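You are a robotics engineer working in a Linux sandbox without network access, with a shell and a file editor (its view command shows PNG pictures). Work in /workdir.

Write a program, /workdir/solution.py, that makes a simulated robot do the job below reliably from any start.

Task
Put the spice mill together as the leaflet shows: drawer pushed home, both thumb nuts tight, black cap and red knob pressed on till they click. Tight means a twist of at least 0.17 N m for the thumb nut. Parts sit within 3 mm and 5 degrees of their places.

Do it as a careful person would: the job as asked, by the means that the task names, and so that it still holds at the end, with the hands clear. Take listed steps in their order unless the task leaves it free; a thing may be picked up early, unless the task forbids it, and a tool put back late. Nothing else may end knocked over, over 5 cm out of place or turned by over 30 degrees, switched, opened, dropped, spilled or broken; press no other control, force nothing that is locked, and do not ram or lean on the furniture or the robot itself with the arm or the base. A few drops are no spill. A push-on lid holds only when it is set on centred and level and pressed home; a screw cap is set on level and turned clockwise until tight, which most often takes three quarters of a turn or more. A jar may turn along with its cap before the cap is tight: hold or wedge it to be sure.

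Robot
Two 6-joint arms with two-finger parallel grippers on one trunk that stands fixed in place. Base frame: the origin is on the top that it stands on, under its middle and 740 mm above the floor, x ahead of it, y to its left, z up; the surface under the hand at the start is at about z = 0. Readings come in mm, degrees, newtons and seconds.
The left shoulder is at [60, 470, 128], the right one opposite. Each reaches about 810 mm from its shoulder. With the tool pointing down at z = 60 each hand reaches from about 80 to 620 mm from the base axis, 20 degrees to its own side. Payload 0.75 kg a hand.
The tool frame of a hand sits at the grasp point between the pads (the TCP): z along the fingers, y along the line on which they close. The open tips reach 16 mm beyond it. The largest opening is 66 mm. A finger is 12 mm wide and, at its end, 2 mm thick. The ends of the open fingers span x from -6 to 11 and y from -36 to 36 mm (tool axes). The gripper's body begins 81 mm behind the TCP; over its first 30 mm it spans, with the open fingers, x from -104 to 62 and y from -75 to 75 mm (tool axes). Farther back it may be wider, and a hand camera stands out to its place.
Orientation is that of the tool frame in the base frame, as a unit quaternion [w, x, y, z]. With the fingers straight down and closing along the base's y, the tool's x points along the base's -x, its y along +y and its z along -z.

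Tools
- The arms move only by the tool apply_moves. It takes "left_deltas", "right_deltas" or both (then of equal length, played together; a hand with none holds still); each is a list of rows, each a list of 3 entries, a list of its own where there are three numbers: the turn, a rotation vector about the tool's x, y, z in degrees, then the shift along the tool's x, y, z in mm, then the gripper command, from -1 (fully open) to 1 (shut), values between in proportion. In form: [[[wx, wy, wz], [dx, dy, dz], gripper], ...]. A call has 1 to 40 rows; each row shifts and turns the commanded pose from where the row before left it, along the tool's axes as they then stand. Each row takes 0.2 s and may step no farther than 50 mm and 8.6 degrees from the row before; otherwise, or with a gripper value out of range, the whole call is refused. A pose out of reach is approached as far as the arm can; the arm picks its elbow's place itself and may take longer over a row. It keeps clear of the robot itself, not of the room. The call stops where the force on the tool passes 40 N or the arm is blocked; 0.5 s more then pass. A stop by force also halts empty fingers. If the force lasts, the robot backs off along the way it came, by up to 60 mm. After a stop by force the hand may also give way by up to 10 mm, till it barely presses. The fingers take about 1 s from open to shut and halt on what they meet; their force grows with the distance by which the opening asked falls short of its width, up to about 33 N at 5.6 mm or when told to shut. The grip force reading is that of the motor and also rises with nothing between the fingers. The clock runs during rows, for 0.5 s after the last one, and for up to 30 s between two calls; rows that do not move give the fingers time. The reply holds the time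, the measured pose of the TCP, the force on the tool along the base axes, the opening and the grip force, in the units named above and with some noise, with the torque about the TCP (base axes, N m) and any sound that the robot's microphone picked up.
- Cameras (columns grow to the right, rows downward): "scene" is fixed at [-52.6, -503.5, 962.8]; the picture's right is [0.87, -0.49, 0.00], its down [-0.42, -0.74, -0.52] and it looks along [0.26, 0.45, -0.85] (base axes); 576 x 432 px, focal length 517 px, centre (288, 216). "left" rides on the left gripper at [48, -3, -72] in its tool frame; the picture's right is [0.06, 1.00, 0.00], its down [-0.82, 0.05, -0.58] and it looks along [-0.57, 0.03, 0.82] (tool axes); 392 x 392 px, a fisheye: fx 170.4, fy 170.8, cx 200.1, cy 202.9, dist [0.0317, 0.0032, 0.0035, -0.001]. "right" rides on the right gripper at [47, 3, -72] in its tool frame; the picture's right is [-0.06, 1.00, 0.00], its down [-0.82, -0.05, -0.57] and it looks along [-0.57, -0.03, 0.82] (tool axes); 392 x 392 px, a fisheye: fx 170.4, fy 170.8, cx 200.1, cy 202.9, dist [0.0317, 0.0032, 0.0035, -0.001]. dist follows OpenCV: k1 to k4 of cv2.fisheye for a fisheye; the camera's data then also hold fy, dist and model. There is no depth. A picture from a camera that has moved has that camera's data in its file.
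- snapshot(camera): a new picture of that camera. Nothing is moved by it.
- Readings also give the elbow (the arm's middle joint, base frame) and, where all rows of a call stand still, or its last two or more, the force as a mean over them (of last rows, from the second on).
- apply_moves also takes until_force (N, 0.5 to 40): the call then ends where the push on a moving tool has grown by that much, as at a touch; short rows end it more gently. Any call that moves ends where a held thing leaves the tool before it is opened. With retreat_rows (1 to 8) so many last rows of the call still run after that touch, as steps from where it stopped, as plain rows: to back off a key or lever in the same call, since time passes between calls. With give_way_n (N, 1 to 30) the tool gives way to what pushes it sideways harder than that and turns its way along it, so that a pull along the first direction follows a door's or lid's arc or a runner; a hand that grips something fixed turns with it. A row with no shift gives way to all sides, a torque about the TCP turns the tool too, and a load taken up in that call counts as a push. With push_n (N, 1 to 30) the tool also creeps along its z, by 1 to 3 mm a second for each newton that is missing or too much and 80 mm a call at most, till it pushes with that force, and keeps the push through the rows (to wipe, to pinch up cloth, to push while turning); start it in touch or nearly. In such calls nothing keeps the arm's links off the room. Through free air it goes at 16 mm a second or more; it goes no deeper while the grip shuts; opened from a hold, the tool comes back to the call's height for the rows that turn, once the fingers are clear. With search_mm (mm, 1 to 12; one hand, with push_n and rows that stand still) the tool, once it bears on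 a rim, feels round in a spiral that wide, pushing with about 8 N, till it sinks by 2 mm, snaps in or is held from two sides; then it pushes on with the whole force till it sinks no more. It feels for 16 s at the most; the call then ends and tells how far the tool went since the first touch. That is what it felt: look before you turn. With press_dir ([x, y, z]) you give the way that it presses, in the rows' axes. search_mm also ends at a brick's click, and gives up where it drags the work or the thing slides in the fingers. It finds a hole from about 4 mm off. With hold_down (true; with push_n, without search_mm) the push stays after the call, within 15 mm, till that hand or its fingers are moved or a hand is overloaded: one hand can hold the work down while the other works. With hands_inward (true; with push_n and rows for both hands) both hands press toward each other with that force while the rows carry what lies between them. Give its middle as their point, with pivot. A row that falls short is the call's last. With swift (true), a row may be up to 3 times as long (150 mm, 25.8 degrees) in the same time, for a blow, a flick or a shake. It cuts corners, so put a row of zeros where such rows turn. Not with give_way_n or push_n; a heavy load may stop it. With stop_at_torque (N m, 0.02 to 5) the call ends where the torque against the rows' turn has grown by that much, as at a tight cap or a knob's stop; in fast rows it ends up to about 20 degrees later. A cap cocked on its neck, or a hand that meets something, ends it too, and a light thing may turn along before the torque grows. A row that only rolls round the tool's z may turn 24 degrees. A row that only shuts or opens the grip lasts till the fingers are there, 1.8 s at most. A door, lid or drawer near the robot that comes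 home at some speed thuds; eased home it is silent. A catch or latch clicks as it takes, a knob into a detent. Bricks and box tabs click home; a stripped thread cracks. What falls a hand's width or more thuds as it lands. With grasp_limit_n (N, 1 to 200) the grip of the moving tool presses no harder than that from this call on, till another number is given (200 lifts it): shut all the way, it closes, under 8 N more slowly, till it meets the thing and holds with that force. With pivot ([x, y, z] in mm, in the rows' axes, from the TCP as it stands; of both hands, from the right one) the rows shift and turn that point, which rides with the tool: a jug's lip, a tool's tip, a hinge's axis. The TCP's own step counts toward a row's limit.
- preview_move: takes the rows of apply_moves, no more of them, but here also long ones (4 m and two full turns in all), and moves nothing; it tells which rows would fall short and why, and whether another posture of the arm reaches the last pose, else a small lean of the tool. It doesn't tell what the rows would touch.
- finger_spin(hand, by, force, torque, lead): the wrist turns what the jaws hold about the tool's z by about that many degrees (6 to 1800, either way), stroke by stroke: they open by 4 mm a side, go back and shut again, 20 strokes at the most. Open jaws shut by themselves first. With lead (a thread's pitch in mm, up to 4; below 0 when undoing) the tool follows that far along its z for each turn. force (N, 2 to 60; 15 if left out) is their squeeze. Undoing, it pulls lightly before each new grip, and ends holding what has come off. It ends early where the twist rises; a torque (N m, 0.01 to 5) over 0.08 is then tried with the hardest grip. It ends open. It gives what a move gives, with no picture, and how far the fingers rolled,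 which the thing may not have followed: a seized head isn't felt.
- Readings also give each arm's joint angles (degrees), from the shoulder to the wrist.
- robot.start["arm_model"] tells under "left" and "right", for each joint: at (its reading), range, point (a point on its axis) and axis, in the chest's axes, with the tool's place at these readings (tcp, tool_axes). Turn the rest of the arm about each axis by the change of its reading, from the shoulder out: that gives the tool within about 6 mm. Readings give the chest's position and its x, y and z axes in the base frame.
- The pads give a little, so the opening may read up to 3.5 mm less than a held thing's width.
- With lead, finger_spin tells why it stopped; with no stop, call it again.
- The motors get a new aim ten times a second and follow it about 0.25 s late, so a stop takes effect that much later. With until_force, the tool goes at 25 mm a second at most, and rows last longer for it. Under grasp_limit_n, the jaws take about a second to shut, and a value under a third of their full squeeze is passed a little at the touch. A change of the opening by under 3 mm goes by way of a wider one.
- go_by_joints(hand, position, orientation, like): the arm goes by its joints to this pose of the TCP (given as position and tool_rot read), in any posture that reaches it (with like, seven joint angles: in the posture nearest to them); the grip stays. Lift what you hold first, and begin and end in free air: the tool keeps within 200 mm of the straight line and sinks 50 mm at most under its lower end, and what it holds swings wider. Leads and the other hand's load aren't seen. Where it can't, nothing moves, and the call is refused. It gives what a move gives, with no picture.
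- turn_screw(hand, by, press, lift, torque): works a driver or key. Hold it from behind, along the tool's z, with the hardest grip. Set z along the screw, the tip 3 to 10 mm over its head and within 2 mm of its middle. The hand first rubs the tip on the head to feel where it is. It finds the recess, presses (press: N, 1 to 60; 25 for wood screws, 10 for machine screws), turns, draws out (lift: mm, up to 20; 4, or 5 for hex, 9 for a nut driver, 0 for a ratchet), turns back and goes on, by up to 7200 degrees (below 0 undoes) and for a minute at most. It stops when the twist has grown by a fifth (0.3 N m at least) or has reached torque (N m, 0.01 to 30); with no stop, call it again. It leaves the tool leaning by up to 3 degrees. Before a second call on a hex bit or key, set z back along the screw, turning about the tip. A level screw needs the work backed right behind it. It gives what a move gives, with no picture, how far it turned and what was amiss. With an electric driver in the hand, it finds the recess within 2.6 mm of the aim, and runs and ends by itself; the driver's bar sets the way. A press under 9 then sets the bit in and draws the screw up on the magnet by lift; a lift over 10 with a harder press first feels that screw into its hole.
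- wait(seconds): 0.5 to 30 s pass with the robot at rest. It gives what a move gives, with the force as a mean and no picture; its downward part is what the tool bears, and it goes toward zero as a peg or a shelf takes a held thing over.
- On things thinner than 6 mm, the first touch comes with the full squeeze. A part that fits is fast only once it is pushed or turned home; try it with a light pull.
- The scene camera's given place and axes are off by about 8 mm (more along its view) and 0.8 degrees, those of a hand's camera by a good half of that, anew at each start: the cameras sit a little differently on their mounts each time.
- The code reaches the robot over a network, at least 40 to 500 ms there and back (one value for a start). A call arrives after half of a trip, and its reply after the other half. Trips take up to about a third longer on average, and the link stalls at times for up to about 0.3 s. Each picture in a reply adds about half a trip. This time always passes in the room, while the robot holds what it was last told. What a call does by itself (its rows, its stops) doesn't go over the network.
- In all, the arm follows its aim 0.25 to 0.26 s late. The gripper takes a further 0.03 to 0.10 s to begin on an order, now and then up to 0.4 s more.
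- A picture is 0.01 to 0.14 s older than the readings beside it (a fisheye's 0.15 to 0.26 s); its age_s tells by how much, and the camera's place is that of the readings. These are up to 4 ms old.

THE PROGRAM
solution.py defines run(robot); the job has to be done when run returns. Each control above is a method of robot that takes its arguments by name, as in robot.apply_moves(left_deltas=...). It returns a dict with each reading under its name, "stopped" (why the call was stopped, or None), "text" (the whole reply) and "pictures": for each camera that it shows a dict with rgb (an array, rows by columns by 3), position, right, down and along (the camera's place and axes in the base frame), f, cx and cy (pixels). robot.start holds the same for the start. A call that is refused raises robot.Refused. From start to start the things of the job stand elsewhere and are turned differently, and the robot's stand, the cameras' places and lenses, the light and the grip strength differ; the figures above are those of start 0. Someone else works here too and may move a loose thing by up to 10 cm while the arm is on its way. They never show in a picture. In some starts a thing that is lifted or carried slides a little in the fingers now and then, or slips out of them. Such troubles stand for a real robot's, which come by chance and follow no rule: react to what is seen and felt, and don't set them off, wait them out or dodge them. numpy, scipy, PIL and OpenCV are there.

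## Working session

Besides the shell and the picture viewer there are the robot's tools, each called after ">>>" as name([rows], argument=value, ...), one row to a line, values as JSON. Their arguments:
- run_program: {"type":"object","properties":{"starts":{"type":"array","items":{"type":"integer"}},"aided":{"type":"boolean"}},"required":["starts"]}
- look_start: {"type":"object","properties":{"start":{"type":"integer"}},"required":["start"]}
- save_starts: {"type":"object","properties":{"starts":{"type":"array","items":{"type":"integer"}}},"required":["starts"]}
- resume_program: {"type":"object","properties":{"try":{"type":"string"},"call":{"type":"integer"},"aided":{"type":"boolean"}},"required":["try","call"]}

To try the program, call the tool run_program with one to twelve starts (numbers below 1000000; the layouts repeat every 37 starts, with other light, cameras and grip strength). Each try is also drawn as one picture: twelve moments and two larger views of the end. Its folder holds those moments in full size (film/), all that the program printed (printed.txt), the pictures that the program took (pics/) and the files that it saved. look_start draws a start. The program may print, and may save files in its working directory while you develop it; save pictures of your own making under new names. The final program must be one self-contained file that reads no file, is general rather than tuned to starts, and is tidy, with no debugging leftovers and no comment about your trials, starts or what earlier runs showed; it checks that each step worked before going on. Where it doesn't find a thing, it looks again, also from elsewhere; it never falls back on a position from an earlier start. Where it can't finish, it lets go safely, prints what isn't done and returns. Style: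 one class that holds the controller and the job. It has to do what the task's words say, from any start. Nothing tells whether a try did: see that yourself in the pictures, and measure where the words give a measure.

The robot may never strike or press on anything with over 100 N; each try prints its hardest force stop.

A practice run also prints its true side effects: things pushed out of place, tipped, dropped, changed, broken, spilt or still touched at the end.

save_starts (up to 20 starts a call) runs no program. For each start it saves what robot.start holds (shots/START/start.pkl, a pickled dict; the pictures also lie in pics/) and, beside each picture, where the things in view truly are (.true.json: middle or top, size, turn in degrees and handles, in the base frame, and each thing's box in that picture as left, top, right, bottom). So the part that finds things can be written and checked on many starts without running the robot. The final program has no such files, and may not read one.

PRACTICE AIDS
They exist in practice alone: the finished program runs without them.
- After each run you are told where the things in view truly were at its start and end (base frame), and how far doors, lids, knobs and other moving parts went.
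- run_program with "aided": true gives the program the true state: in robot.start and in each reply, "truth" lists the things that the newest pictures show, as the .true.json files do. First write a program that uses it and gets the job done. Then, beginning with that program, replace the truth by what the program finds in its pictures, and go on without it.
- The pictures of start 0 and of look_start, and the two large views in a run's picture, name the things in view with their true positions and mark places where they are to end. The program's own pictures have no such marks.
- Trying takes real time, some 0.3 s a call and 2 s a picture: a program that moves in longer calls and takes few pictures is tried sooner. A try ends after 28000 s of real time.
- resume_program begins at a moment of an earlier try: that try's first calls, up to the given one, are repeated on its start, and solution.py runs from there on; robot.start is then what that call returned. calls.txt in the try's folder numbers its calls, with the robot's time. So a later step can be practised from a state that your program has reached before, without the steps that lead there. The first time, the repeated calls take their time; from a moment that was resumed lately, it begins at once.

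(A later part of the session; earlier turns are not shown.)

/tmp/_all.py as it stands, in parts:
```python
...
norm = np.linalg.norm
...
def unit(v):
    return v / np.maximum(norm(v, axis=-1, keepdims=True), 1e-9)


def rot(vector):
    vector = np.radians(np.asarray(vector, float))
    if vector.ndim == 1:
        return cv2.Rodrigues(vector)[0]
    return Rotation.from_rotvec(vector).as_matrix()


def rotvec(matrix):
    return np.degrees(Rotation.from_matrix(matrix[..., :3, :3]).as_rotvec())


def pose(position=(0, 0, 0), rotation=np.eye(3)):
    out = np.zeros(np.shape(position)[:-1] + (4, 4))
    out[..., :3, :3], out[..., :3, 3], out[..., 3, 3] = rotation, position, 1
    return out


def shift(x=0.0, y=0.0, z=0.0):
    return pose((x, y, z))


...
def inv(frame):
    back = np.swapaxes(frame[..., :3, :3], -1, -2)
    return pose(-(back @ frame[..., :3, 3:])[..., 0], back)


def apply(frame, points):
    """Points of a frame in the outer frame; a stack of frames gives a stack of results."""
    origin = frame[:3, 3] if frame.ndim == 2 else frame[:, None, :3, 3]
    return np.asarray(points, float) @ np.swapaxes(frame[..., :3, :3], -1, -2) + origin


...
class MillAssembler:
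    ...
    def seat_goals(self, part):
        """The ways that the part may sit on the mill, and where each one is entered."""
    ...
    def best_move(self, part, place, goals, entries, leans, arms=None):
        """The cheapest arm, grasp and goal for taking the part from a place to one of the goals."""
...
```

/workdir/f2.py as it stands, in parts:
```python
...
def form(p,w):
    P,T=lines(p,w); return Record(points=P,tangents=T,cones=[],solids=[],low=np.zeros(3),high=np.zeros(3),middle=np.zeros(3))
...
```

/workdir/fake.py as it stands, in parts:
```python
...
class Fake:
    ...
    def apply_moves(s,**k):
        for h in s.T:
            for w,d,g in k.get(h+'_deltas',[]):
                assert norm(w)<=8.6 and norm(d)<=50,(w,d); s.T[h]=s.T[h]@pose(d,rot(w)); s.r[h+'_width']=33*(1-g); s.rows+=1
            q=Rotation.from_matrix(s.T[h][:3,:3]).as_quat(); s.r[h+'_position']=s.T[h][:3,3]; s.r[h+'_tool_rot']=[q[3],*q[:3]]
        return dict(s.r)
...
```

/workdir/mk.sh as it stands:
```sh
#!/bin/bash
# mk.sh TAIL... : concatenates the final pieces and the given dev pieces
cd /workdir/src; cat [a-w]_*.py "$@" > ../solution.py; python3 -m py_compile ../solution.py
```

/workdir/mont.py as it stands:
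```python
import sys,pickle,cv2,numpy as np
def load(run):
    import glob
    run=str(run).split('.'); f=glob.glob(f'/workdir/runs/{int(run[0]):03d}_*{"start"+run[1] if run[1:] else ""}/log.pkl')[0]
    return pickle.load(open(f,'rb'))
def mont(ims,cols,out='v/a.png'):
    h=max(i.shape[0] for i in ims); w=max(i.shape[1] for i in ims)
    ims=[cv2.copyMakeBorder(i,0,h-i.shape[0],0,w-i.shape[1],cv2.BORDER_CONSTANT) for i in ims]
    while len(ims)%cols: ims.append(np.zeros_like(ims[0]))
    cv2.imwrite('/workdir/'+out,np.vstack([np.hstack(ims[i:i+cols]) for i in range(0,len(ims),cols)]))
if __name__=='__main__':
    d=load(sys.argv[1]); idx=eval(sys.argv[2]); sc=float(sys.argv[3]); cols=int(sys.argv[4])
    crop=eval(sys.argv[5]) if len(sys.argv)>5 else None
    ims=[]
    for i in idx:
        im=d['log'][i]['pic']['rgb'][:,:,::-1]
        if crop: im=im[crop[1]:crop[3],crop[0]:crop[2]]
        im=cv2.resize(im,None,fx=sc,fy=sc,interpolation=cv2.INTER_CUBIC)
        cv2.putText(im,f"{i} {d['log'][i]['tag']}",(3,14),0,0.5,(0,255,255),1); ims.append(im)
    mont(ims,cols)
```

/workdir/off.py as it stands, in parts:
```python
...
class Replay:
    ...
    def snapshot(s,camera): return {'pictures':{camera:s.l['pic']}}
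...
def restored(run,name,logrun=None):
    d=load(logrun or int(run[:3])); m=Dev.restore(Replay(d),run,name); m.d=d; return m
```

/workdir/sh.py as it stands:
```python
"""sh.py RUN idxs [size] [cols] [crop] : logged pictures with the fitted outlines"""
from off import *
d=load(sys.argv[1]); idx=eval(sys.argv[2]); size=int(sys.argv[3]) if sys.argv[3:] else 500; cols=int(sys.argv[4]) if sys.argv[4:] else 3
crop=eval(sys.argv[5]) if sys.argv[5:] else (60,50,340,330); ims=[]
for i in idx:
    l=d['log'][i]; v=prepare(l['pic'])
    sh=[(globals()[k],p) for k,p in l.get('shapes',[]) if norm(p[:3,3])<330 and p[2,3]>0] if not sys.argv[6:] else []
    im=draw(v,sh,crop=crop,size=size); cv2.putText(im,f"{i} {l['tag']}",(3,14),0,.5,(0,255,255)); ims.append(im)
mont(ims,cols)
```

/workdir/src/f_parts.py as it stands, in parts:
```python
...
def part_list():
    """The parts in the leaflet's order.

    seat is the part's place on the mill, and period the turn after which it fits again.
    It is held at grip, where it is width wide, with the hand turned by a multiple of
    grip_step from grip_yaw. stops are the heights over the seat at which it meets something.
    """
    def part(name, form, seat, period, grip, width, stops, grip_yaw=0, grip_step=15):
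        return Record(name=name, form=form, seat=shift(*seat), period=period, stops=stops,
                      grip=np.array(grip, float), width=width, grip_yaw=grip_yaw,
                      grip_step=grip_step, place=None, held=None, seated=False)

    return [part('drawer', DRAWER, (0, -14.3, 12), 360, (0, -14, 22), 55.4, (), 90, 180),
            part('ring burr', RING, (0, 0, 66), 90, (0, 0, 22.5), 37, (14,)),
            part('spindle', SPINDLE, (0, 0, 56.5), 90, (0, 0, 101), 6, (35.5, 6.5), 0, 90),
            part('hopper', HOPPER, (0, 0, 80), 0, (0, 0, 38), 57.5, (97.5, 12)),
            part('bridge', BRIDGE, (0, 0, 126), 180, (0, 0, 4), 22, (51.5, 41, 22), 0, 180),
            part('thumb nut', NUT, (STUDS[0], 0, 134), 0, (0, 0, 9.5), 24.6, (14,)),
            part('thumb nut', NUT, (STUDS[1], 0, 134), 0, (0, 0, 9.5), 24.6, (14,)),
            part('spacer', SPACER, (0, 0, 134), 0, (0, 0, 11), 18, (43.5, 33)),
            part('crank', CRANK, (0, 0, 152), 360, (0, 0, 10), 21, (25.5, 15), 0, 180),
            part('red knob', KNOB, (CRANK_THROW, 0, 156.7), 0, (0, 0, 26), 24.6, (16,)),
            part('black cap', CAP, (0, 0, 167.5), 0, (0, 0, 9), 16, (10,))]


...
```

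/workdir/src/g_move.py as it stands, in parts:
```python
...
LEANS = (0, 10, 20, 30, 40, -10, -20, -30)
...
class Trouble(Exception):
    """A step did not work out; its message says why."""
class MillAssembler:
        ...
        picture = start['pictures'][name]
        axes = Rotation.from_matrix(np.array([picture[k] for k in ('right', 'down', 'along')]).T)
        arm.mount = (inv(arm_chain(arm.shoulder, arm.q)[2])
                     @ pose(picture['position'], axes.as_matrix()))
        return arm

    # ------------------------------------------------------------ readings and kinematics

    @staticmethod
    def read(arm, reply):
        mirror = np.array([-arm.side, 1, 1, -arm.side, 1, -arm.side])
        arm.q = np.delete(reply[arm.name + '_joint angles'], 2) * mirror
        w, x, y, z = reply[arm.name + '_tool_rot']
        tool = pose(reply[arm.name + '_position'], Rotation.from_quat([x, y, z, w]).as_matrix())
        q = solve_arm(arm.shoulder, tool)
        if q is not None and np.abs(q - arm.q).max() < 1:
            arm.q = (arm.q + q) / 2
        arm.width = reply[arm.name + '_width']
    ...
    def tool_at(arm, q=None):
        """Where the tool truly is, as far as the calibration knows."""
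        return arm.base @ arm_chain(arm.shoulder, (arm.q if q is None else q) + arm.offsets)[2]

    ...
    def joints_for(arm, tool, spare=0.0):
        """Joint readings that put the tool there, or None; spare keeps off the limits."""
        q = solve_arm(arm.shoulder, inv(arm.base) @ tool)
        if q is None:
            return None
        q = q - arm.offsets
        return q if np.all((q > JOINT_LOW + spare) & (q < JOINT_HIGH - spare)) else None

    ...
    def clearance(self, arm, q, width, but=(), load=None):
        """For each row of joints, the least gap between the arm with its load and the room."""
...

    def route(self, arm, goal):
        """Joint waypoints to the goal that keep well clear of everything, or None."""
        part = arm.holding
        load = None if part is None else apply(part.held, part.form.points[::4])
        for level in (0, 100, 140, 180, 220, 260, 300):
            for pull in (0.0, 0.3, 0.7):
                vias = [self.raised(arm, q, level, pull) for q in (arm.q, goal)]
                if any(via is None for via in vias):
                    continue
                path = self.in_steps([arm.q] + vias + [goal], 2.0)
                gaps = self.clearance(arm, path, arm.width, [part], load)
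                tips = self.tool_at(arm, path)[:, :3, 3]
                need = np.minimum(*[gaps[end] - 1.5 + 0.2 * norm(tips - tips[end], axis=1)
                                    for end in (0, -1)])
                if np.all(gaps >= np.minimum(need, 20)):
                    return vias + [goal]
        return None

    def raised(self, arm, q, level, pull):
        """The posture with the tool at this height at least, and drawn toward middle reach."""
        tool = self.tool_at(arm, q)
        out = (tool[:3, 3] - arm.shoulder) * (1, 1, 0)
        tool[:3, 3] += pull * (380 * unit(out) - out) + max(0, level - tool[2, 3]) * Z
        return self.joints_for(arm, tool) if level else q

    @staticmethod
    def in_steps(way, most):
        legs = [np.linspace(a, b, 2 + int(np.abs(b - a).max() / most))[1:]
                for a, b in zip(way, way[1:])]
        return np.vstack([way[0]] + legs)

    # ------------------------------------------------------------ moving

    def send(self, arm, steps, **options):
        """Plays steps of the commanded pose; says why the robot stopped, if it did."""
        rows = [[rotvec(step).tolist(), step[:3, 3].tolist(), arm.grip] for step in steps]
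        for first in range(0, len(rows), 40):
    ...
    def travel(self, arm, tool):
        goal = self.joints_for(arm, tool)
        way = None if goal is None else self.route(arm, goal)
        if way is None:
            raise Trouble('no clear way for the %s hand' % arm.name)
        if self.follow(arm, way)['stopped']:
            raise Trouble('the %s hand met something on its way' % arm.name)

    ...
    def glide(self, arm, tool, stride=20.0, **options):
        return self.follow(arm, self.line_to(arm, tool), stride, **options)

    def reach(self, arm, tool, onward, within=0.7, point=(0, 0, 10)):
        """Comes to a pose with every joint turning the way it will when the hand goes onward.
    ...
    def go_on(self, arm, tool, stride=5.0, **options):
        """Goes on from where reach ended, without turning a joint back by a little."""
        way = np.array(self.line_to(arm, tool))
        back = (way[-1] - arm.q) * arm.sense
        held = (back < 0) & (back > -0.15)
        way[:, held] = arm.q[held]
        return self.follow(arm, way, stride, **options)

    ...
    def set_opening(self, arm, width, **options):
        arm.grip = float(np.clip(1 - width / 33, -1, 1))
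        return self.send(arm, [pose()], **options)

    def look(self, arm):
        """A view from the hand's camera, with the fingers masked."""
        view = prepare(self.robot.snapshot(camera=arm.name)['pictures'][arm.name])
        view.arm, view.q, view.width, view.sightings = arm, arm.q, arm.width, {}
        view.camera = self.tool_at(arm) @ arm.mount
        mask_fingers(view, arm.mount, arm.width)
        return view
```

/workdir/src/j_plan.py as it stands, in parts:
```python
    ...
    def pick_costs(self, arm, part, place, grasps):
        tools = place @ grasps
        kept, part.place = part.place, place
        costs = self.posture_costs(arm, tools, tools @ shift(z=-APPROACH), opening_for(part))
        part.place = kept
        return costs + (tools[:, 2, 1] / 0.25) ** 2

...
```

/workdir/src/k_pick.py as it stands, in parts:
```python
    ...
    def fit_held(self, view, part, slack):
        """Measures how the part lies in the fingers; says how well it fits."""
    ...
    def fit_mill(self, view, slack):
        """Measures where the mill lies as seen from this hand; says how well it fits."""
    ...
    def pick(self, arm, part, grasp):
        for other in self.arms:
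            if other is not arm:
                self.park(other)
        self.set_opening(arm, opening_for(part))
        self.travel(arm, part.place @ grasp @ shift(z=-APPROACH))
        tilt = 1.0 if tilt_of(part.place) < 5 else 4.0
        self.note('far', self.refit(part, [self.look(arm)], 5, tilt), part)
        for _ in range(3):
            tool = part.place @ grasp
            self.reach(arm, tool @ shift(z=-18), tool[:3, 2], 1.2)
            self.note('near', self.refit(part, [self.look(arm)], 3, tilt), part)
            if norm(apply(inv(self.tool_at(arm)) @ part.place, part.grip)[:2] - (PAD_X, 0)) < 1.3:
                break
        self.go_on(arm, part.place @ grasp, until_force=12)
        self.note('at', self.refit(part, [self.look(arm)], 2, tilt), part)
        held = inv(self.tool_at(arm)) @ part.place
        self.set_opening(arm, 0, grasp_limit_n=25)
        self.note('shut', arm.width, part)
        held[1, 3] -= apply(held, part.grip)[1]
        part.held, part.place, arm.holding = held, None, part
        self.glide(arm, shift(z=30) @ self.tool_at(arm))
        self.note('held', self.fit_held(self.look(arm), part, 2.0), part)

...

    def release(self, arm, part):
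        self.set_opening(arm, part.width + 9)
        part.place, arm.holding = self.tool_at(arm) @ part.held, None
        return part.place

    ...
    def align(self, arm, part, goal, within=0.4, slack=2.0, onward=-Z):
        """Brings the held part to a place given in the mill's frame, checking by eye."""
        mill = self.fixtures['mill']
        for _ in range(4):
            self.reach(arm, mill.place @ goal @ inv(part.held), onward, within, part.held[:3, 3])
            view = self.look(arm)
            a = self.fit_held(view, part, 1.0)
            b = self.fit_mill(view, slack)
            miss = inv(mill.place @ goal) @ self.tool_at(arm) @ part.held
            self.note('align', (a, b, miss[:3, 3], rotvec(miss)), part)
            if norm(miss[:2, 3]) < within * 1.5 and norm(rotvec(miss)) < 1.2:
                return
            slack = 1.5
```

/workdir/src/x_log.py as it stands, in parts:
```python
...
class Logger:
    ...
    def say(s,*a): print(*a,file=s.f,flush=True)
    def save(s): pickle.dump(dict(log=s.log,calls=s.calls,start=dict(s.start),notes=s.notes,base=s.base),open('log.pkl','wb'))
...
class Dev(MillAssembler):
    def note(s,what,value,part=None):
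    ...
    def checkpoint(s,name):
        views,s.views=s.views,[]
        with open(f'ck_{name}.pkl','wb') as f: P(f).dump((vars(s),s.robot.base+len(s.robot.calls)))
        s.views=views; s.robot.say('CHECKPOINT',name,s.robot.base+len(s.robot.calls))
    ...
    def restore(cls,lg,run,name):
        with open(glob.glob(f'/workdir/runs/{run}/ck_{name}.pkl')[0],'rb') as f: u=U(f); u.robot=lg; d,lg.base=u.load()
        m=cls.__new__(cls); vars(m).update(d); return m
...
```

>>> resume_program(try="010_start0", call=42, aided=true)

```text
start 0: the program crashed; ended at 57 s after 11 calls; force stops 0; side effects: none; picture: runs/013_start0/film.png
truly, at the start (base frame, mm): spice mill body middle [285.0, 80.0, 74.0], turned -90.0 degrees; mill drawer middle [398.0, 452.0, 35.0], turned -89.0 degrees; ring burr middle [203.0, 471.0, 30.0], turned 139.0 degrees; burr spindle middle [365.0, 300.0, 67.0], turned -90.0 degrees; copper hopper middle [393.0, 205.0, 23.0], turned -131.0 degrees; mill bridge middle [305.0, 413.0, 29.0], turned -90.0 degrees; spacer collar middle [334.0, -34.0, 9.0], turned -78.0 degrees; mill crank middle [187.0, -205.0, 21.0], turned 46.0 degrees; thumb nut middle [148.0, 27.0, 7.0], turned -177.0 degrees; thumb nut middle [210.0, -335.0, 7.0], turned -109.0 degrees; spindle cap middle [381.0, -36.0, 8.0], turned -38.0 degrees; crank knob middle [415.0, -173.0, 18.0], turned -148.0 degrees; spice mill leaflet middle [557.0, 169.0, 133.0], turned -91.0 degrees; mill works board middle [290.0, 370.0, 12.0], turned -90.0 degrees; mill crank board middle [266.0, -180.0, 5.0], turned -98.0 degrees
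truly, at the end (base frame, mm): spice mill body middle [285.0, 80.0, 74.0], turned -90.0 degrees; mill drawer middle [398.0, 452.0, 35.0], turned -89.0 degrees; ring burr middle [201.0, 467.0, 30.0], turned 136.0 degrees; burr spindle middle [365.0, 300.0, 67.0], turned -90.0 degrees; copper hopper middle [393.0, 205.0, 23.0], turned -131.0 degrees; mill bridge middle [305.0, 413.0, 29.0], turned -90.0 degrees; spacer collar middle [334.0, -34.0, 9.0], turned -78.0 degrees; mill crank middle [187.0, -205.0, 21.0], turned 46.0 degrees; thumb nut middle [148.0, 27.0, 7.0], turned -177.0 degrees; thumb nut middle [210.0, -335.0, 7.0], turned -109.0 degrees; spindle cap middle [381.0, -36.0, 8.0], turned -38.0 degrees; crank knob middle [415.0, -173.0, 18.0], turned -148.0 degrees; mill works board middle [290.0, 370.0, 12.0], turned -90.0 degrees; shipping label middle [195.0, 670.0, 75.0], turned -90.0 degrees; label feeder middle [221.0, 670.0, 38.0], turned -90.0 degrees; marmalade jar middle [70.0, 725.0, 26.0], turned -90.0 degrees
Traceback (most recent call last):
  File "solution.py", line 1274, in run
    m.travel(arm,mv.goal@shift(z=part.stops[0]+15)@inv(part.held))
    ~~~~~~~~^^^^^^^^^^^^^^^^^^^^^^^^^^^^^^^^^^^^^^^^^^^^^^^^^^^^^^
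  File "solution.py", line 764, in travel
    raise Trouble('no clear way for the %s hand' % arm.name)
<run_path>.Trouble: no clear way for the left hand
```

```bash
cd /workdir && cat runs/013*/notes.txt
```

```text
42 p-1 44s  plan 4.42 left
45 p0 48s ring burr far 0.38 @[212.1 472.   30. ] t0.9
46 p0 49s     reach [-1.66  2.57 -1.31]
47 p0 51s     reach [ 0.18 -0.76 -0.17]
48 p1 51s ring burr near 0.35 @[212.8 471.9  30.3] t1.1
   call 49 apply_moves {'until_force': 12} STOP None | left joints allow a turn about the tool's z of: [20.0, -30.0]
50 p2 53s ring burr at 0.31 @[212.8 471.8  30.9] t1.8
51 p2 54s ring burr shut 37.60 @[212.8 471.8  30.9] t1.8
   call 52 apply_moves {} STOP stopped in row 3 (left hand): the held thing left the tool; the commanded pose is now the measured one | left joints allow a turn about the tool's z of: [160.0, -180.0] / stopped in row 3 (left hand): the held thing left the tool; the commanded pose is now the measured one
53 p3 56s ring burr held 0.16 held[ 5.7 -1.2  8.4] ax[2.7 1.4] 
```

```bash
cd /workdir && python3 sh.py 13 '[1,2,3]' 520 3; python3 - <<'E'
from mont import *
d=load(13)
for c in d['calls'][-6:]: print(c[0],{k:(len(v) if 'delt' in k else v) for k,v in c[1].items()},[c[2].get('left_'+k) for k in ('position','width','grasp_force','wrist_force')],c[2].get('t'))
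print(d['calls'][-2][1])
E
```

```text
snapshot {'camera': 'left'} [None, None, None, None] None
apply_moves {'left_deltas': 5, 'until_force': 12} [[206.8, 471.6, 49.8], 52.5, 0.0, [0.7, 0.0, 3.4]] 52.8
snapshot {'camera': 'left'} [None, None, None, None] None
apply_moves {'left_deltas': 1, 'grasp_limit_n': 25} [[206.3, 471.9, 49.1], 37.6, 22.8, [-1.7, 1.5, 5.4]] 54.4
apply_moves {'left_deltas': 3} [[205.8, 471.8, 79.3], 0.2, 26.2, [0.3, -0.6, -0.2]] 56.5
snapshot {'camera': 'left'} [None, None, None, None] None
{'left_deltas': [[[-0.2124708378952691, -1.3280590353484447, -0.009836142566517646], [-2.5824881995370106, 0.5425289311365873, -17.428769134322067], 1.0], [[-0.00953971848695688, 0.018204333822615857, -0.010142142389654768], [1.4954246303958598, -0.034235784566078564, -18.172311374533876], 1.0], [[0.0, 0.0, 0.0], [0.0, 0.0, 0.0], 1.0]]}
```

View /workdir/v/a.png

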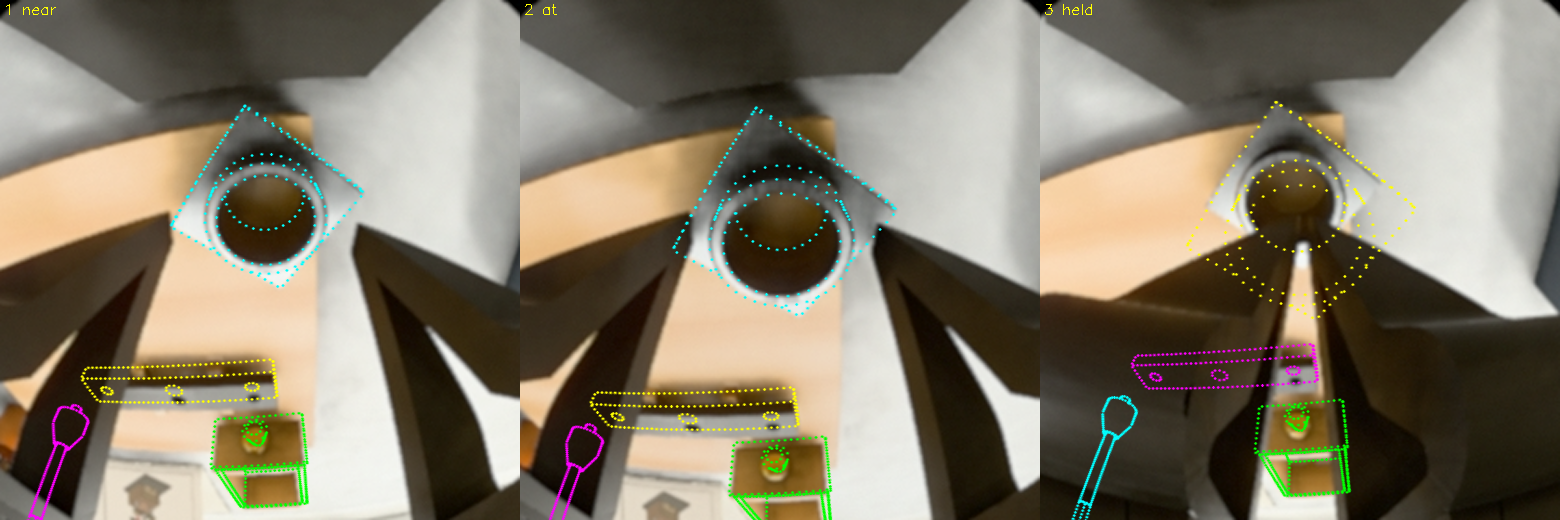

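```bash
cd /workdir && cat > src/x6.py <<'E'


def run(robot):
    lg=Logger(robot)
    try:
        for k in range(8):
            r=lg.apply_moves(left_deltas=[[[0,0,0],[0,0,-4],1.0]]); lg.snapshot(camera='left')
            lg.say(r['left_position'],r['left_width'],r['left_grasp_force'],r['left_wrist_force'],[(t['centre'],t['tilt']) for t in lg.truth if t['name']=='ring burr'])
    finally: lg.save()
E
./mk.sh x_log.py x6.py; cat runs/013*/calls.txt | tail -5
```

```text
49 52.8 s apply_moves
50 52.9 s snapshot
51 54.4 s apply_moves
52 56.5 s apply_moves
53 56.6 s snapshot
```

>>> resume_program(try="013_start0", call=51, aided=true)

```text
start 0: the program ran to its end; ended at 62 s after 16 calls; force stops 0; side effects: sm burr is still touched; picture: runs/014_start0/film.png
truly, at the start (base frame, mm): spice mill body middle [285.0, 80.0, 74.0], turned -90.0 degrees; mill drawer middle [398.0, 452.0, 35.0], turned -89.0 degrees; ring burr middle [203.0, 471.0, 30.0], turned 139.0 degrees; burr spindle middle [365.0, 300.0, 67.0], turned -90.0 degrees; copper hopper middle [393.0, 205.0, 23.0], turned -131.0 degrees; mill bridge middle [305.0, 413.0, 29.0], turned -90.0 degrees; spacer collar middle [334.0, -34.0, 9.0], turned -78.0 degrees; mill crank middle [187.0, -205.0, 21.0], turned 46.0 degrees; thumb nut middle [148.0, 27.0, 7.0], turned -177.0 degrees; thumb nut middle [210.0, -335.0, 7.0], turned -109.0 degrees; spindle cap middle [381.0, -36.0, 8.0], turned -38.0 degrees; crank knob middle [415.0, -173.0, 18.0], turned -148.0 degrees; spice mill leaflet middle [557.0, 169.0, 133.0], turned -91.0 degrees; mill works board middle [290.0, 370.0, 12.0], turned -90.0 degrees; mill crank board middle [266.0, -180.0, 5.0], turned -98.0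 degrees
truly, at the end (base frame, mm): spice mill body middle [285.0, 80.0, 74.0], turned -90.0 degrees; mill drawer middle [398.0, 452.0, 35.0], turned -89.0 degrees; ring burr middle [201.0, 472.0, 56.0], turned 139.0 degrees; burr spindle middle [365.0, 300.0, 67.0], turned -90.0 degrees; copper hopper middle [393.0, 205.0, 23.0], turned -131.0 degrees; mill bridge middle [305.0, 413.0, 29.0], turned -90.0 degrees; spacer collar middle [334.0, -34.0, 9.0], turned -78.0 degrees; mill crank middle [187.0, -205.0, 21.0], turned 46.0 degrees; thumb nut middle [148.0, 27.0, 7.0], turned -177.0 degrees; thumb nut middle [210.0, -335.0, 7.0], turned -109.0 degrees; spindle cap middle [381.0, -36.0, 8.0], turned -38.0 degrees; crank knob middle [415.0, -173.0, 18.0], turned -148.0 degrees; mill works board middle [290.0, 370.0, 12.0], turned -90.0 degrees; shipping label middle [195.0, 670.0, 75.0], turned -90.0 degrees; label feeder middle [221.0, 670.0, 38.0], turned -90.0 degrees; marmalade jar middle [70.0, 725.0, 26.0], turned -90.0 degrees
```

```bash
cd /workdir && cat runs/014*/notes.txt
```

```text
[203.4, 471.8, 49.4] 37.5 22.4 [1.7, -0.3, -5.4] [([200.0, 472.0, 30.0], 0)]
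[201.7, 471.8, 51.1] 37.5 22.2 [-0.1, 0.7, -6.9] [([198.0, 472.0, 32.0], 1)]
[202.6, 471.7, 56.0] 37.5 22.4 [0.9, -0.1, -7.4] [([199.0, 472.0, 36.0], 1)]
[202.9, 471.9, 59.7] 37.5 22.4 [-0.3, -0.6, -7.6] [([200.0, 472.0, 40.0], 1)]
[202.3, 471.8, 63.4] 37.5 22.3 [0.2, -0.2, -7.2] [([199.0, 472.0, 44.0], 1)]
[203.4, 471.8, 67.1] 37.5 22.5 [0.9, -0.4, -6.1] [([200.0, 472.0, 47.0], 1)]
[202.8, 471.7, 70.9] 37.5 22.5 [0.1, 0.6, -7.4] [([199.0, 472.0, 51.0], 1)]
[204.1, 471.9, 75.6] 37.5 22.4 [0.1, 0.1, -7.3] [([201.0, 472.0, 56.0], 1)]
```

```bash
cd /workdir && python3 - <<'E'
s=open('src/k_pick.py').read()
s=s.replace("self.set_opening(arm, 0, grasp_limit_n=25)","self.set_opening(arm, 0)")
s=s.replace("""        self.glide(arm, shift(z=30) @ self.tool_at(arm))
""","""        self.glide(arm, shift(z=30) @ self.tool_at(arm), 10)
        if arm.width < part.width - 4:
            arm.holding, part.place = None, place
            raise Trouble('the %s slipped out' % part.name)
""")
s=s.replace("        held = inv(self.tool_at(arm)) @ part.place\n","        place = part.place\n        held = inv(self.tool_at(arm)) @ place\n")
open('src/k_pick.py','w').write(s)
E
cat > src/x6.py <<'E'


def run(robot):
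    lg=Logger(robot); m=Dev.restore(lg,'010_start0','0')
    for a in m.arms: a.sense=np.ones(6)
    try:
        part=m.parts[1]
        for k in range(3):
            mv=m.best_move(part,part.place,*m.seat_goals(part),LEANS); m.note('plan',(mv.cost,mv.arm.name))
            try: arm=mv.arm; m.pick(arm,part,mv.grasp); break
            except Trouble as t: lg.say(t)
        goal=inv(m.fixtures['mill'].place)@mv.goal
        m.travel(arm,mv.goal@shift(z=part.stops[0]+15)@inv(part.held))
        m.align(arm,part,goal@shift(z=part.stops[0]+15),1.0,5)
        m.align(arm,part,goal@shift(z=part.stops[0]+3))
        m.goal=goal; m.checkpoint('1')
        r=m.go_on(arm,m.fixtures['mill'].place@goal@shift(z=-3)@inv(part.held),until_force=8); lg.say(r['left_position'],r['left_wrist_force'])
        v=m.look(arm); m.fit_held(v,part,1); m.fit_mill(v,2); m.note('down',(inv(m.fixtures['mill'].place)@m.tool_at(arm)@part.held)[:3,3],part)
        r=m.send(arm,[pose()]*5,push_n=8,search_mm=4); lg.say(r['left_position'],r['left_wrist_force'],r['t'])
        v=m.look(arm); m.fit_held(v,part,1); m.fit_mill(v,2); m.note('down',(inv(m.fixtures['mill'].place)@m.tool_at(arm)@part.held)[:3,3],part)
    finally: lg.save()
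E
./mk.sh x_log.py x6.py
```

```text
(no output)
```

>>> resume_program(try="010_start0", call=42, aided=true)

```text
start 0: the program crashed; ended at 56 s after 11 calls; force stops 0; side effects: sm burr is still touched; picture: runs/015_start0/film.png
truly, at the start (base frame, mm): spice mill body middle [285.0, 80.0, 74.0], turned -90.0 degrees; mill drawer middle [398.0, 452.0, 35.0], turned -89.0 degrees; ring burr middle [203.0, 471.0, 30.0], turned 139.0 degrees; burr spindle middle [365.0, 300.0, 67.0], turned -90.0 degrees; copper hopper middle [393.0, 205.0, 23.0], turned -131.0 degrees; mill bridge middle [305.0, 413.0, 29.0], turned -90.0 degrees; spacer collar middle [334.0, -34.0, 9.0], turned -78.0 degrees; mill crank middle [187.0, -205.0, 21.0], turned 46.0 degrees; thumb nut middle [148.0, 27.0, 7.0], turned -177.0 degrees; thumb nut middle [210.0, -335.0, 7.0], turned -109.0 degrees; spindle cap middle [381.0, -36.0, 8.0], turned -38.0 degrees; crank knob middle [415.0, -173.0, 18.0], turned -148.0 degrees; spice mill leaflet middle [557.0, 169.0, 133.0], turned -91.0 degrees; mill works board middle [290.0, 370.0, 12.0], turned -90.0 degrees; mill crank board middle [266.0, -180.0, 5.0], turned -98.0 degrees
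truly, at the end (base frame, mm): spice mill body middle [285.0, 80.0, 74.0], turned -90.0 degrees; mill drawer middle [397.0, 452.0, 35.0], turned -89.0 degrees; ring burr middle [202.0, 473.0, 60.0], turned 139.0 degrees; burr spindle middle [365.0, 300.0, 67.0], turned -90.0 degrees; copper hopper middle [393.0, 205.0, 23.0], turned -131.0 degrees; mill bridge middle [305.0, 413.0, 29.0], turned -90.0 degrees; spacer collar middle [334.0, -34.0, 9.0], turned -78.0 degrees; mill crank middle [187.0, -205.0, 21.0], turned 46.0 degrees; thumb nut middle [148.0, 27.0, 7.0], turned -177.0 degrees; thumb nut middle [210.0, -335.0, 7.0], turned -109.0 degrees; spindle cap middle [381.0, -36.0, 8.0], turned -38.0 degrees; crank knob middle [415.0, -173.0, 18.0], turned -148.0 degrees; mill works board middle [290.0, 370.0, 12.0], turned -90.0 degrees; shipping label middle [195.0, 670.0, 75.0], turned -90.0 degrees; label feeder middle [221.0, 670.0, 38.0], turned -90.0 degrees; marmalade jar middle [70.0, 725.0, 26.0], turned -90.0 degrees
Traceback (most recent call last):
  File "solution.py", line 1282, in run
    m.travel(arm,mv.goal@shift(z=part.stops[0]+15)@inv(part.held))
    ~~~~~~~~^^^^^^^^^^^^^^^^^^^^^^^^^^^^^^^^^^^^^^^^^^^^^^^^^^^^^^
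  File "solution.py", line 764, in travel
    raise Trouble('no clear way for the %s hand' % arm.name)
<run_path>.Trouble: no clear way for the left hand
```

```bash
cd /workdir && cat runs/015*/notes.txt
```

```text
42 p-1 44s  plan 4.42 left
45 p0 48s ring burr far 0.40 @[212.  472.2  30.1] t1.0
46 p0 49s     reach [-1.39  0.55 -1.72]
47 p0 51s     reach [-0.39 -0.55 -0.18]
48 p1 51s ring burr near 0.35 @[212.8 471.9  30.3] t1.1
   call 49 apply_moves {'until_force': 12} STOP None | left joints allow a turn about the tool's z of: [20.0, -30.0]
50 p2 53s ring burr at 0.31 @[212.5 471.8  30.7] t1.8
51 p2 54s ring burr shut 37.40 @[212.5 471.8  30.7] t1.8
53 p3 56s ring burr held 0.37 held[ 3.1  0.1 10.1] ax[-1.1 -0.2] 
```

```bash
cd /workdir && cat > r1.py <<'E'
from off import *
m=restored('010_start0','0',15); arm=m.arms[0]; part=m.parts[1]
mv=m.best_move(part,part.place,*m.seat_goals(part),LEANS)
m.read(arm,m.d['log'][-1]['read']); part.held=inv(mv.grasp); part.place=None; arm.holding=part
goal=m.joints_for(arm,mv.goal@shift(z=29)@inv(part.held)); print(arm.q,goal)
load_=apply(part.held, part.form.points[::4])
for level in (0,140,180,220,260,300):
  for pull in (0,.3,.7):
    vias=[m.raised(arm,q,level,pull) for q in (arm.q,goal)]
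    if any(v is None for v in vias): print(level,pull,'none'); continue
    path=m.in_steps([arm.q]+vias+[goal],2.0); gaps=m.clearance(arm,path,arm.width,[part],load_); tips=m.tool_at(arm,path)[:,:3,3]
    need=np.minimum(np.minimum(*[gaps[e]-1.5+0.2*norm(tips-tips[e],axis=1) for e in (0,-1)]),20); k=(gaps-need).argmin()
    print(level,pull,gaps[[0,-1]],k,len(path),'%.1f %.1f'%(gaps[k],need[k]),tips[k])
E
python3 r1.py
```

```text
[  0.46 -32.22 148.93   0.53  67.06   8.41] [-56.01  24.22  75.3    0.02  83.26   1.9 ]
0 0 [14.73 12.37] 34 40 -5.5 20.0 [341.05 128.71 135.6 ]
0 0.3 [14.73 12.37] 34 40 -5.5 20.0 [341.05 128.71 135.6 ]
0 0.7 [14.73 12.37] 34 40 -5.5 20.0 [341.05 128.71 135.6 ]
140 0 [14.73 12.37] 40 45 -5.1 18.5 [331.83 104.84 149.14]
140 0.3 [14.73 12.37] 36 44 -3.6 20.0 [327.72 142.33 146.93]
140 0.7 [14.73 12.37] 50 57 -5.3 19.5 [296.08 110.79 137.3 ]
180 0 [14.73 12.37] 44 51 8.9 20.0 [325.95  90.75 184.96]
180 0.3 [14.73 12.37] 43 47 2.5 19.8 [308.01  92.64 167.19]
180 0.7 [14.73 12.37] 54 59 -2.4 19.2 [302.09 101.65 155.79]
220 0 [14.73 12.37] 54 60 13.1 20.0 [320.93  72.96 178.87]
220 0.3 [14.73 12.37] 50 55 5.9 20.0 [312.87  85.25 174.11]
220 0.7 [14.73 12.37] 58 62 1.4 19.4 [307.1   94.03 164.11]
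260 0 [14.73 12.37] 64 71 8.8 20.0 [323.4   69.19 180.98]
260 0.3 [14.73 12.37] 57 63 10.6 20.0 [315.91  80.61 183.09]
260 0.7 [14.73 12.37] 64 68 3.8 19.7 [310.8   88.41 168.78]
300 0 none
300 0.3 [14.73 12.37] 68 72 11.2 17.1 [320.2   74.07 158.36]
300 0.7 [14.73 12.37] 72 77 6.2 20.0 [313.15  84.83 178.16]
```

```bash
cd /workdir && python3 - <<'E'
s=open('src/g_move.py').read()
a=s.index("    def route(self"); b=s.index("    @staticmethod\n    def in_steps")
s=s[:a]+'''    def route(self, arm, goal):
        """Joint waypoints to the goal that keep well clear of everything, or None."""
        part = arm.holding
        load = None if part is None else apply(part.held, part.form.points[::4])
        ends = np.array([arm.q, goal])
        end_tips = self.tool_at(arm, ends)[:, :3, 3]
        end_gaps = self.clearance(arm, ends, arm.width, [part], load)

        def clear(way):
            path = self.in_steps(way, 2.0)
            tips = self.tool_at(arm, path)[:, None, :3, 3]
            need = end_gaps - 1.5 + 0.2 * norm((tips - end_tips) * (1, 1, 0.2), axis=2)
            gaps = self.clearance(arm, path, arm.width, [part], load)
            return np.all(gaps >= np.minimum(need.min(1), 22))

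        if clear(ends):
            return [goal]
        outs, ins = ([way for way in self.ways_out(arm, q) if clear(way)] for q in ends)
        ways = [out + back[::-1] for out in outs for back in ins]
        ways.sort(key=lambda way: norm(np.diff(way, axis=0)[:, :3], axis=1).sum())
        return next((way[1:] for way in ways[:400] if clear(way)), None)

    def ways_out(self, arm, q):
        """Straight ways up and aside from a posture, as joint waypoints."""
        tool = self.tool_at(arm, q)
        out = (tool[:3, 3] - arm.shoulder) * (1, 1, 0)
        inward = 360 * unit(out) - out
        offsets = [pull * inward + rise * Z for pull in (0, 0.4, 0.9) for rise in (40, 90, 150, 220)]
        offsets += [rot(Z * yaw) @ (70, 0, rise) for yaw in range(0, 360, 45) for rise in (5, 60)]
        yield [q]
        for offset in offsets:
            way = [self.joints_for(arm, shift(*offset * k) @ tool) for k in (0.25, 0.6, 1)]
            if not any(point is None for point in way):
                yield [q] + way

'''+s[b:]
open('src/g_move.py','w').write(s)
s=open('src/f_parts.py').read()
s=s.replace("37, (14,)),","37, (50, 14)),")
open('src/f_parts.py','w').write(s)
E
sed -i 's/part.stops\[0\]+3/part.stops[-1]+3/' src/x6.py
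sed -i '/^for level/,$d' r1.py; echo 't=time.time(); print(np.array(m.route(arm,m.joints_for(arm,mv.goal@shift(z=62)@inv(part.held)))),time.time()-t)' >> r1.py; python3 r1.py;  ./mk.sh x_log.py x6.py
```

```text
[  0.46 -32.22 148.93   0.53  67.06   8.41] [-56.01  24.22  75.3    0.02  83.26   1.9 ]
[[ -3.64 -30.82 144.91   0.46  69.7    4.36]
 [ -8.41 -28.38 138.98   0.37  73.21  -0.37]
 [-12.78 -25.11 131.8    0.29  77.12  -4.71]
 [-63.63  15.87  70.23   0.04  96.64  -5.77]
 [-60.44  18.47  70.97   0.03  93.32  -2.56]
 [-57.8   21.21  70.81   0.03  90.75   0.08]
 [-56.    23.41  70.23   0.03  89.13   1.89]] 0.18335175514221191
```

>>> resume_program(try="010_start0", call=42, aided=true)

```text
start 0: the program ran to its end; ended at 114 s after 35 calls; force stops 0; side effects: sm burr is still touched; picture: runs/016_start0/film.png
truly, at the start (base frame, mm): spice mill body middle [285.0, 80.0, 74.0], turned -90.0 degrees; mill drawer middle [398.0, 452.0, 35.0], turned -89.0 degrees; ring burr middle [203.0, 471.0, 30.0], turned 139.0 degrees; burr spindle middle [365.0, 300.0, 67.0], turned -90.0 degrees; copper hopper middle [393.0, 205.0, 23.0], turned -131.0 degrees; mill bridge middle [305.0, 413.0, 29.0], turned -90.0 degrees; spacer collar middle [334.0, -34.0, 9.0], turned -78.0 degrees; mill crank middle [187.0, -205.0, 21.0], turned 46.0 degrees; thumb nut middle [148.0, 27.0, 7.0], turned -177.0 degrees; thumb nut middle [210.0, -335.0, 7.0], turned -109.0 degrees; spindle cap middle [381.0, -36.0, 8.0], turned -38.0 degrees; crank knob middle [415.0, -173.0, 18.0], turned -148.0 degrees; spice mill leaflet middle [557.0, 169.0, 133.0], turned -91.0 degrees; mill works board middle [290.0, 370.0, 12.0], turned -90.0 degrees; mill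 crank board middle [266.0, -180.0, 5.0], turned -98.0 degrees
truly, at the end (base frame, mm): spice mill body middle [285.0, 80.0, 74.0], turned -90.0 degrees; mill drawer middle [397.0, 452.0, 35.0], turned -89.0 degrees; ring burr middle [312.0, 80.0, 80.0], turned 89.0 degrees; burr spindle middle [365.0, 300.0, 67.0], turned -90.0 degrees; copper hopper middle [393.0, 205.0, 23.0], turned -131.0 degrees; mill bridge middle [305.0, 413.0, 29.0], turned -90.0 degrees; spacer collar middle [334.0, -34.0, 9.0], turned -78.0 degrees; mill crank middle [187.0, -205.0, 21.0], turned 46.0 degrees; thumb nut middle [148.0, 27.0, 7.0], turned -177.0 degrees; thumb nut middle [210.0, -335.0, 7.0], turned -109.0 degrees; spindle cap middle [381.0, -36.0, 8.0], turned -38.0 degrees; crank knob middle [415.0, -173.0, 18.0], turned -148.0 degrees; spice mill leaflet middle [557.0, 169.0, 133.0], turned -91.0 degrees; mill crank board middle [266.0, -180.0, 5.0], turned -98.0 degrees; mill works board middle [290.0, 370.0, 12.0], turned -90.0 degrees
```

```bash
cd /workdir && cat runs/016*/notes.txt
```

```text
42 p-1 44s  plan 4.42 left
45 p0 48s ring burr far 0.39 @[212.  472.   29.8] t0.9
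46 p0 49s     reach [-1.12  1.56 -1.6 ]
47 p0 51s     reach [-0.03  0.3   0.47]
48 p1 51s ring burr near 0.35 @[212.6 471.8  30.3] t1.0
   call 49 apply_moves {'until_force': 12} STOP None | left joints allow a turn about the tool's z of: [20.0, -30.0]
50 p2 53s ring burr at 0.30 @[213.  471.7  30. ] t1.7
51 p2 54s ring burr shut 37.40 @[213.  471.7  30. ] t1.7
53 p3 56s ring burr held 0.37 held[2.9 0.1 9.6] ax[-1.4 -0.5] 
55 p3 62s     reach [1.41 2.08 0.07]
56 p3 65s     reach [ 1.42 -0.4   0.19]
57 p3 67s     reach [-0.79  0.06 -0.54]
58 p4 67s ring burr align 0.27 0.38 [ 0.26 -0.13 -1.57] [ 1.   0.1 -0.6] held[ 2.7 -0.   9.5] ax[-1.9  0.7] true[  0.    0.5 107. ] y-180 t2
59 p4 69s     reach [ 0.2   0.43 -0.29]
60 p4 72s     reach [0.26 0.25 0.68]
61 p4 74s     reach [-0.45 -0.32  0.58]
62 p5 74s ring burr align 0.29 0.37 [-0.86  0.8   0.57] [-0.88  1.3   0.72] held[ 2.9 -0.   9.4] ax[-0.3  0.8] true[ 0.  -1.5 97. ] y-179 t3
63 p5 77s     reach [0.35 0.25 0.06]
64 p5 79s     reach [0.28 0.17 0.07]
65 p6 79s ring burr align 0.31 0.37 [-0.04 -0.69 -0.33] [-0.74  0.54  0.23] held[3.  0.1 9.4] ax[0.5 0.8] true[ 0.   0.5 96. ] y-180 t2
66 p6 82s     reach [-0.78  0.19 -0.04]
67 p6 84s     reach [ 0.3   0.09 -1.92]
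68 p6 86s     reach [-0.38 -0.14  0.99]
69 p7 86s ring burr align 0.28 0.35 [-0.28  0.63  1.3 ] [-0.28  0.87 -0.32] held[3.2 0.  9.3] ax[1.2 1.1] true[ 0.  -0.5 98. ] y-180 t1
70 p7 89s     reach [ 0.94  0.96 -0.05]
71 p7 91s     reach [-0.74 -0.83  0.66]
72 p7 94s     reach [ 0.02  0.24 -0.47]
73 p8 94s ring burr align 0.30 0.37 [ 0.1  -0.42 -0.31] [0.63 0.15 0.41] held[3.  0.3 9.5] ax[1.1 1.6] true[-1.   0.5 96. ] y-180 t1
CHECKPOINT 1 73
   call 74 apply_moves {'until_force': 8} STOP stopped in row 6 (left hand): the force on the tool changed by as much as was asked; the commanded pose now lies on the row's line, as far along as the tool got | left joints allow a turn about the tool's z of: [170.0, -170.0] / stopped in row 6 (left hand): the force on the tool changed by as much as was asked; the commanded pose now lies on the row's line, as far along as the tool got
[317.8, 85.2, 100.9] [-1.6, 0.8, -1.4]
75 p9 96s ring burr down [-0.07 -0.12 66.99] held[3.5 0.4 9.1] ax[1.4 2.1] true[ 0.  -0.5 80. ] y-180 t1
   call 76 apply_moves {'push_n': 8, 'search_mm': 4} STOP None | left joints allow a turn about the tool's z of: [170.0, -170.0] / the left tool went since the first touch: [-0.6, 0.2, -0.1]
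[317.2, 84.9, 100.2] [-5.1, 11.0, 9.7] 113.5
77 p10 114s ring burr down [ 0.16 -0.45 67.36] held[3.7 0.3 8.3] ax[-0.   2.3] true[ 0.  -0.5 80. ] y179 t1
```

```bash
cd /workdir && python3 - <<'E'
s=open('src/f_parts.py').read()
s=s.replace("RING, (0, 0, 66)","RING, (0, 0, 66.5)").replace("(35.5, 6.5)","(35.5,)").replace("(51.5, 41, 22)","(51.5, 22)").replace("(43.5, 33)","(43.5,)").replace("(25.5, 15)","(25.5,)")
open('src/f_parts.py','w').write(s)
s=open('src/k_pick.py').read()
a=s.index("    def release(self")
s=s[:a]+'''    def release(self, arm, part):
        self.set_opening(arm, part.width + 9)
        part.place, arm.holding = self.tool_at(arm) @ part.held, None
        return part.place

    # ------------------------------------------------------------ fitting parts on

    def measure(self, arm, part, goal, slack=2.0):
        """Looks where the held part is; gives its pose against a goal in the mill's frame."""
        view = self.look(arm)
        a = self.fit_held(view, part, 1.0)
        b = self.fit_mill(view, slack)
        miss = inv(self.fixtures['mill'].place @ goal) @ self.tool_at(arm) @ part.held
        self.note('measure', (a, b, miss[:3, 3], rotvec(miss)), part)
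        return miss

    def align(self, arm, part, goal, within=0.6, onward=-Z):
        """Brings the held part to a place given in the mill's frame, checking by eye."""
        mill = self.fixtures['mill']
        for _ in range(3):
            self.reach(arm, mill.place @ goal @ inv(part.held), onward, 1.2, part.held[:3, 3])
            miss = self.measure(arm, part, goal)
            if norm(miss[:2, 3]) < within and norm(rotvec(miss)) < 1.8:
                return

    def lower(self, arm, part, goal):
        mill = self.fixtures['mill']
        for _ in range(3):
            self.go_on(arm, mill.place @ goal @ shift(z=-3) @ inv(part.held), until_force=7)
            miss = self.measure(arm, part, goal)
            if miss[2, 3] < 2:
                return
            self.send(arm, [pose()] * 2, push_n=8, search_mm=3,
                      press_dir=(-self.tool_at(arm)[2, :3]).tolist())
            arm.aim = arm.q
            if self.measure(arm, part, goal)[2, 3] < 2:
                return
        raise Trouble('the %s does not go down' % part.name)

    def bring(self, arm, part, goal):
        mill = self.fixtures['mill']
        self.travel(arm, mill.place @ goal @ shift(z=part.stops[0] + 14) @ inv(part.held))
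        self.measure(arm, part, goal, 5)
        for stop in part.stops:
            self.align(arm, part, goal @ shift(z=stop + 3), 0.6 if part.width < 30 else 0.9)

    def leave(self, arm, part):
        mill = self.fixtures['mill']
        part.sits, part.seated = inv(mill.place) @ self.release(arm, part), True
        self.glide(arm, shift(z=30) @ self.tool_at(arm), 10)
        self.fit_mill(self.look(arm), 3)
        self.note('left', part.sits[:3, 3], part)
E
open('src/k_pick.py','w').write(s)
'''[:-50]
s=s[:s.rindex("self.note('left'")]+"self.note('left', part.sits[:3, 3], part)\n" if "self.note('left'" in s else s
open('src/k_pick.py','w').write(s)
E
tail -8 src/k_pick.py
```

```text
  File "<stdin>", line 6
    s=s[:a]+'''    def release(self, arm, part):
            ^
SyntaxError: unterminated triple-quoted string literal (detected at line 57)
bash: syntax error near unexpected token `'src/k_pick.py','w''
bash: `open('src/k_pick.py','w').write(s)'
```

```bash
cd /workdir && python3 - <<'EOF'
s=open('src/f_parts.py').read()
s=s.replace("RING, (0, 0, 66)","RING, (0, 0, 66.5)").replace("(35.5, 6.5)","(35.5,)").replace("(51.5, 41, 22)","(51.5, 22)").replace("(43.5, 33)","(43.5,)").replace("(25.5, 15)","(25.5,)")
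open('src/f_parts.py','w').write(s)
s=open('src/k_pick.py').read()
open('src/k_pick.py','w').write(s[:s.index("\n    # ------------------------------------------------------------ fitting parts on")])
EOF
cat > src/l_fit.py <<'EOF'

    # ------------------------------------------------------------ fitting parts on

    def measure(self, arm, part, goal, slack=2.0):
        """Looks where the held part is; gives its pose against a goal in the mill's frame."""
        view = self.look(arm)
        a = self.fit_held(view, part, 1.0)
        b = self.fit_mill(view, slack)
        miss = inv(self.fixtures['mill'].place @ goal) @ self.tool_at(arm) @ part.held
        self.note('measure', (a, b, miss[:3, 3], rotvec(miss)), part)
        return miss

    def align(self, arm, part, goal, within=0.6, onward=-Z):
        """Brings the held part to a place given in the mill's frame, checking by eye."""
        mill = self.fixtures['mill']
        for _ in range(3):
            self.reach(arm, mill.place @ goal @ inv(part.held), onward, 1.2, part.held[:3, 3])
            miss = self.measure(arm, part, goal)
            if norm(miss[:2, 3]) < within and norm(rotvec(miss)) < 1.8:
                return

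    def lower(self, arm, part, goal):
        mill = self.fixtures['mill']
        for _ in range(3):
            self.go_on(arm, mill.place @ goal @ shift(z=-3) @ inv(part.held), until_force=7)
            miss = self.measure(arm, part, goal)
            if miss[2, 3] < 2:
                return
            self.send(arm, [pose()] * 2, push_n=8, search_mm=3,
                      press_dir=(-self.tool_at(arm)[2, :3]).tolist())
            arm.aim = arm.q
            if self.measure(arm, part, goal)[2, 3] < 2:
                return
        raise Trouble('the %s does not go down' % part.name)

    def bring(self, arm, part, goal):
        mill = self.fixtures['mill']
        self.travel(arm, mill.place @ goal @ shift(z=part.stops[0] + 14) @ inv(part.held))
        self.measure(arm, part, goal, 5)
        for stop in part.stops:
            self.align(arm, part, goal @ shift(z=stop + 3), 0.6 if part.width < 30 else 0.9)

    def leave(self, arm, part):
        mill = self.fixtures['mill']
        part.sits, part.seated = inv(mill.place) @ self.release(arm, part), True
        self.glide(arm, shift(z=30) @ self.tool_at(arm), 10)
        self.fit_mill(self.look(arm), 3)
        self.note('left', part.sits[:3, 3], part)
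EOF
cat >> src/x_log.py <<'EOF'
    def get(s,part):
        for k in range(3):
            mv=s.best_move(part,part.place,*s.seat_goals(part),LEANS); s.note('plan',(mv.cost,mv.arm.name,np.degrees(np.arcsin(-mv.grasp[2,0]))))
            goal=inv(s.fixtures['mill'].place)@mv.goal
            try: s.pick(mv.arm,part,mv.grasp); return mv.arm,goal
            except Trouble as t: s.robot.say(t)
def guarded(f):
    def run(robot):
        import traceback
        lg=Logger(robot)
        try: f(lg)
        except Exception: lg.say(traceback.format_exc()[-700:])
        finally: lg.save()
    return run
EOF
cat > src/x6.py <<'EOF'


@guarded
def run(lg):
    m=Dev.restore(lg,'016_start0','1'); arm=m.arms[0]
    for p,q in zip(m.parts,part_list()): p.stops,p.seat=q.stops,q.seat
    m.lower(arm,m.parts[1],m.goal); m.leave(arm,m.parts[1])
    for k in (2,3,4):
        part=m.parts[k]; m.checkpoint(f'{k}a'); arm,goal=m.get(part); m.goal=goal; m.bring(arm,part,goal); m.checkpoint(f'{k}b'); m.lower(arm,part,goal); m.leave(arm,part)
    m.checkpoint('5a')
EOF
./mk.sh x_log.py x6.py
```

```text
(no output)
```

>>> resume_program(try="016_start0", call=73, aided=true)

```text
start 0: the program ran to its end; ended at 200 s after 83 calls; force stops 0; side effects: none; picture: runs/017_start0/film.png
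truly, at the start (base frame, mm): spice mill body middle [285.0, 80.0, 74.0], turned -90.0 degrees; mill drawer middle [398.0, 452.0, 35.0], turned -89.0 degrees; ring burr middle [203.0, 471.0, 30.0], turned 139.0 degrees; burr spindle middle [365.0, 300.0, 67.0], turned -90.0 degrees; copper hopper middle [393.0, 205.0, 23.0], turned -131.0 degrees; mill bridge middle [305.0, 413.0, 29.0], turned -90.0 degrees; spacer collar middle [334.0, -34.0, 9.0], turned -78.0 degrees; mill crank middle [187.0, -205.0, 21.0], turned 46.0 degrees; thumb nut middle [148.0, 27.0, 7.0], turned -177.0 degrees; thumb nut middle [210.0, -335.0, 7.0], turned -109.0 degrees; spindle cap middle [381.0, -36.0, 8.0], turned -38.0 degrees; crank knob middle [415.0, -173.0, 18.0], turned -148.0 degrees; spice mill leaflet middle [557.0, 169.0, 133.0], turned -91.0 degrees; mill works board middle [290.0, 370.0, 12.0], turned -90.0 degrees; mill crank board middle [266.0, -180.0, 5.0], turned -98.0 degrees
truly, at the end (base frame, mm): spice mill body middle [285.0, 80.0, 74.0], turned -90.0 degrees; mill drawer middle [397.0, 452.0, 35.0], turned -89.0 degrees; ring burr middle [311.0, 80.0, 80.0], turned 90.0 degrees; burr spindle middle [311.0, 80.0, 117.0], turned -97.0 degrees; copper hopper middle [311.0, 80.0, 104.0], turned -35.0 degrees; mill bridge middle [311.0, 81.0, 132.0], turned -90.0 degrees; spacer collar middle [334.0, -34.0, 9.0], turned -78.0 degrees; mill crank middle [187.0, -205.0, 21.0], turned 46.0 degrees; thumb nut middle [148.0, 27.0, 7.0], turned -177.0 degrees; thumb nut middle [210.0, -335.0, 7.0], turned -109.0 degrees; spindle cap middle [381.0, -36.0, 8.0], turned -38.0 degrees; crank knob middle [415.0, -173.0, 18.0], turned -148.0 degrees; spice mill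 leaflet middle [557.0, 169.0, 133.0], turned -91.0 degrees; mill crank board middle [266.0, -180.0, 5.0], turned -98.0 degrees; mill works board middle [290.0, 370.0, 12.0], turned -90.0 degrees
```

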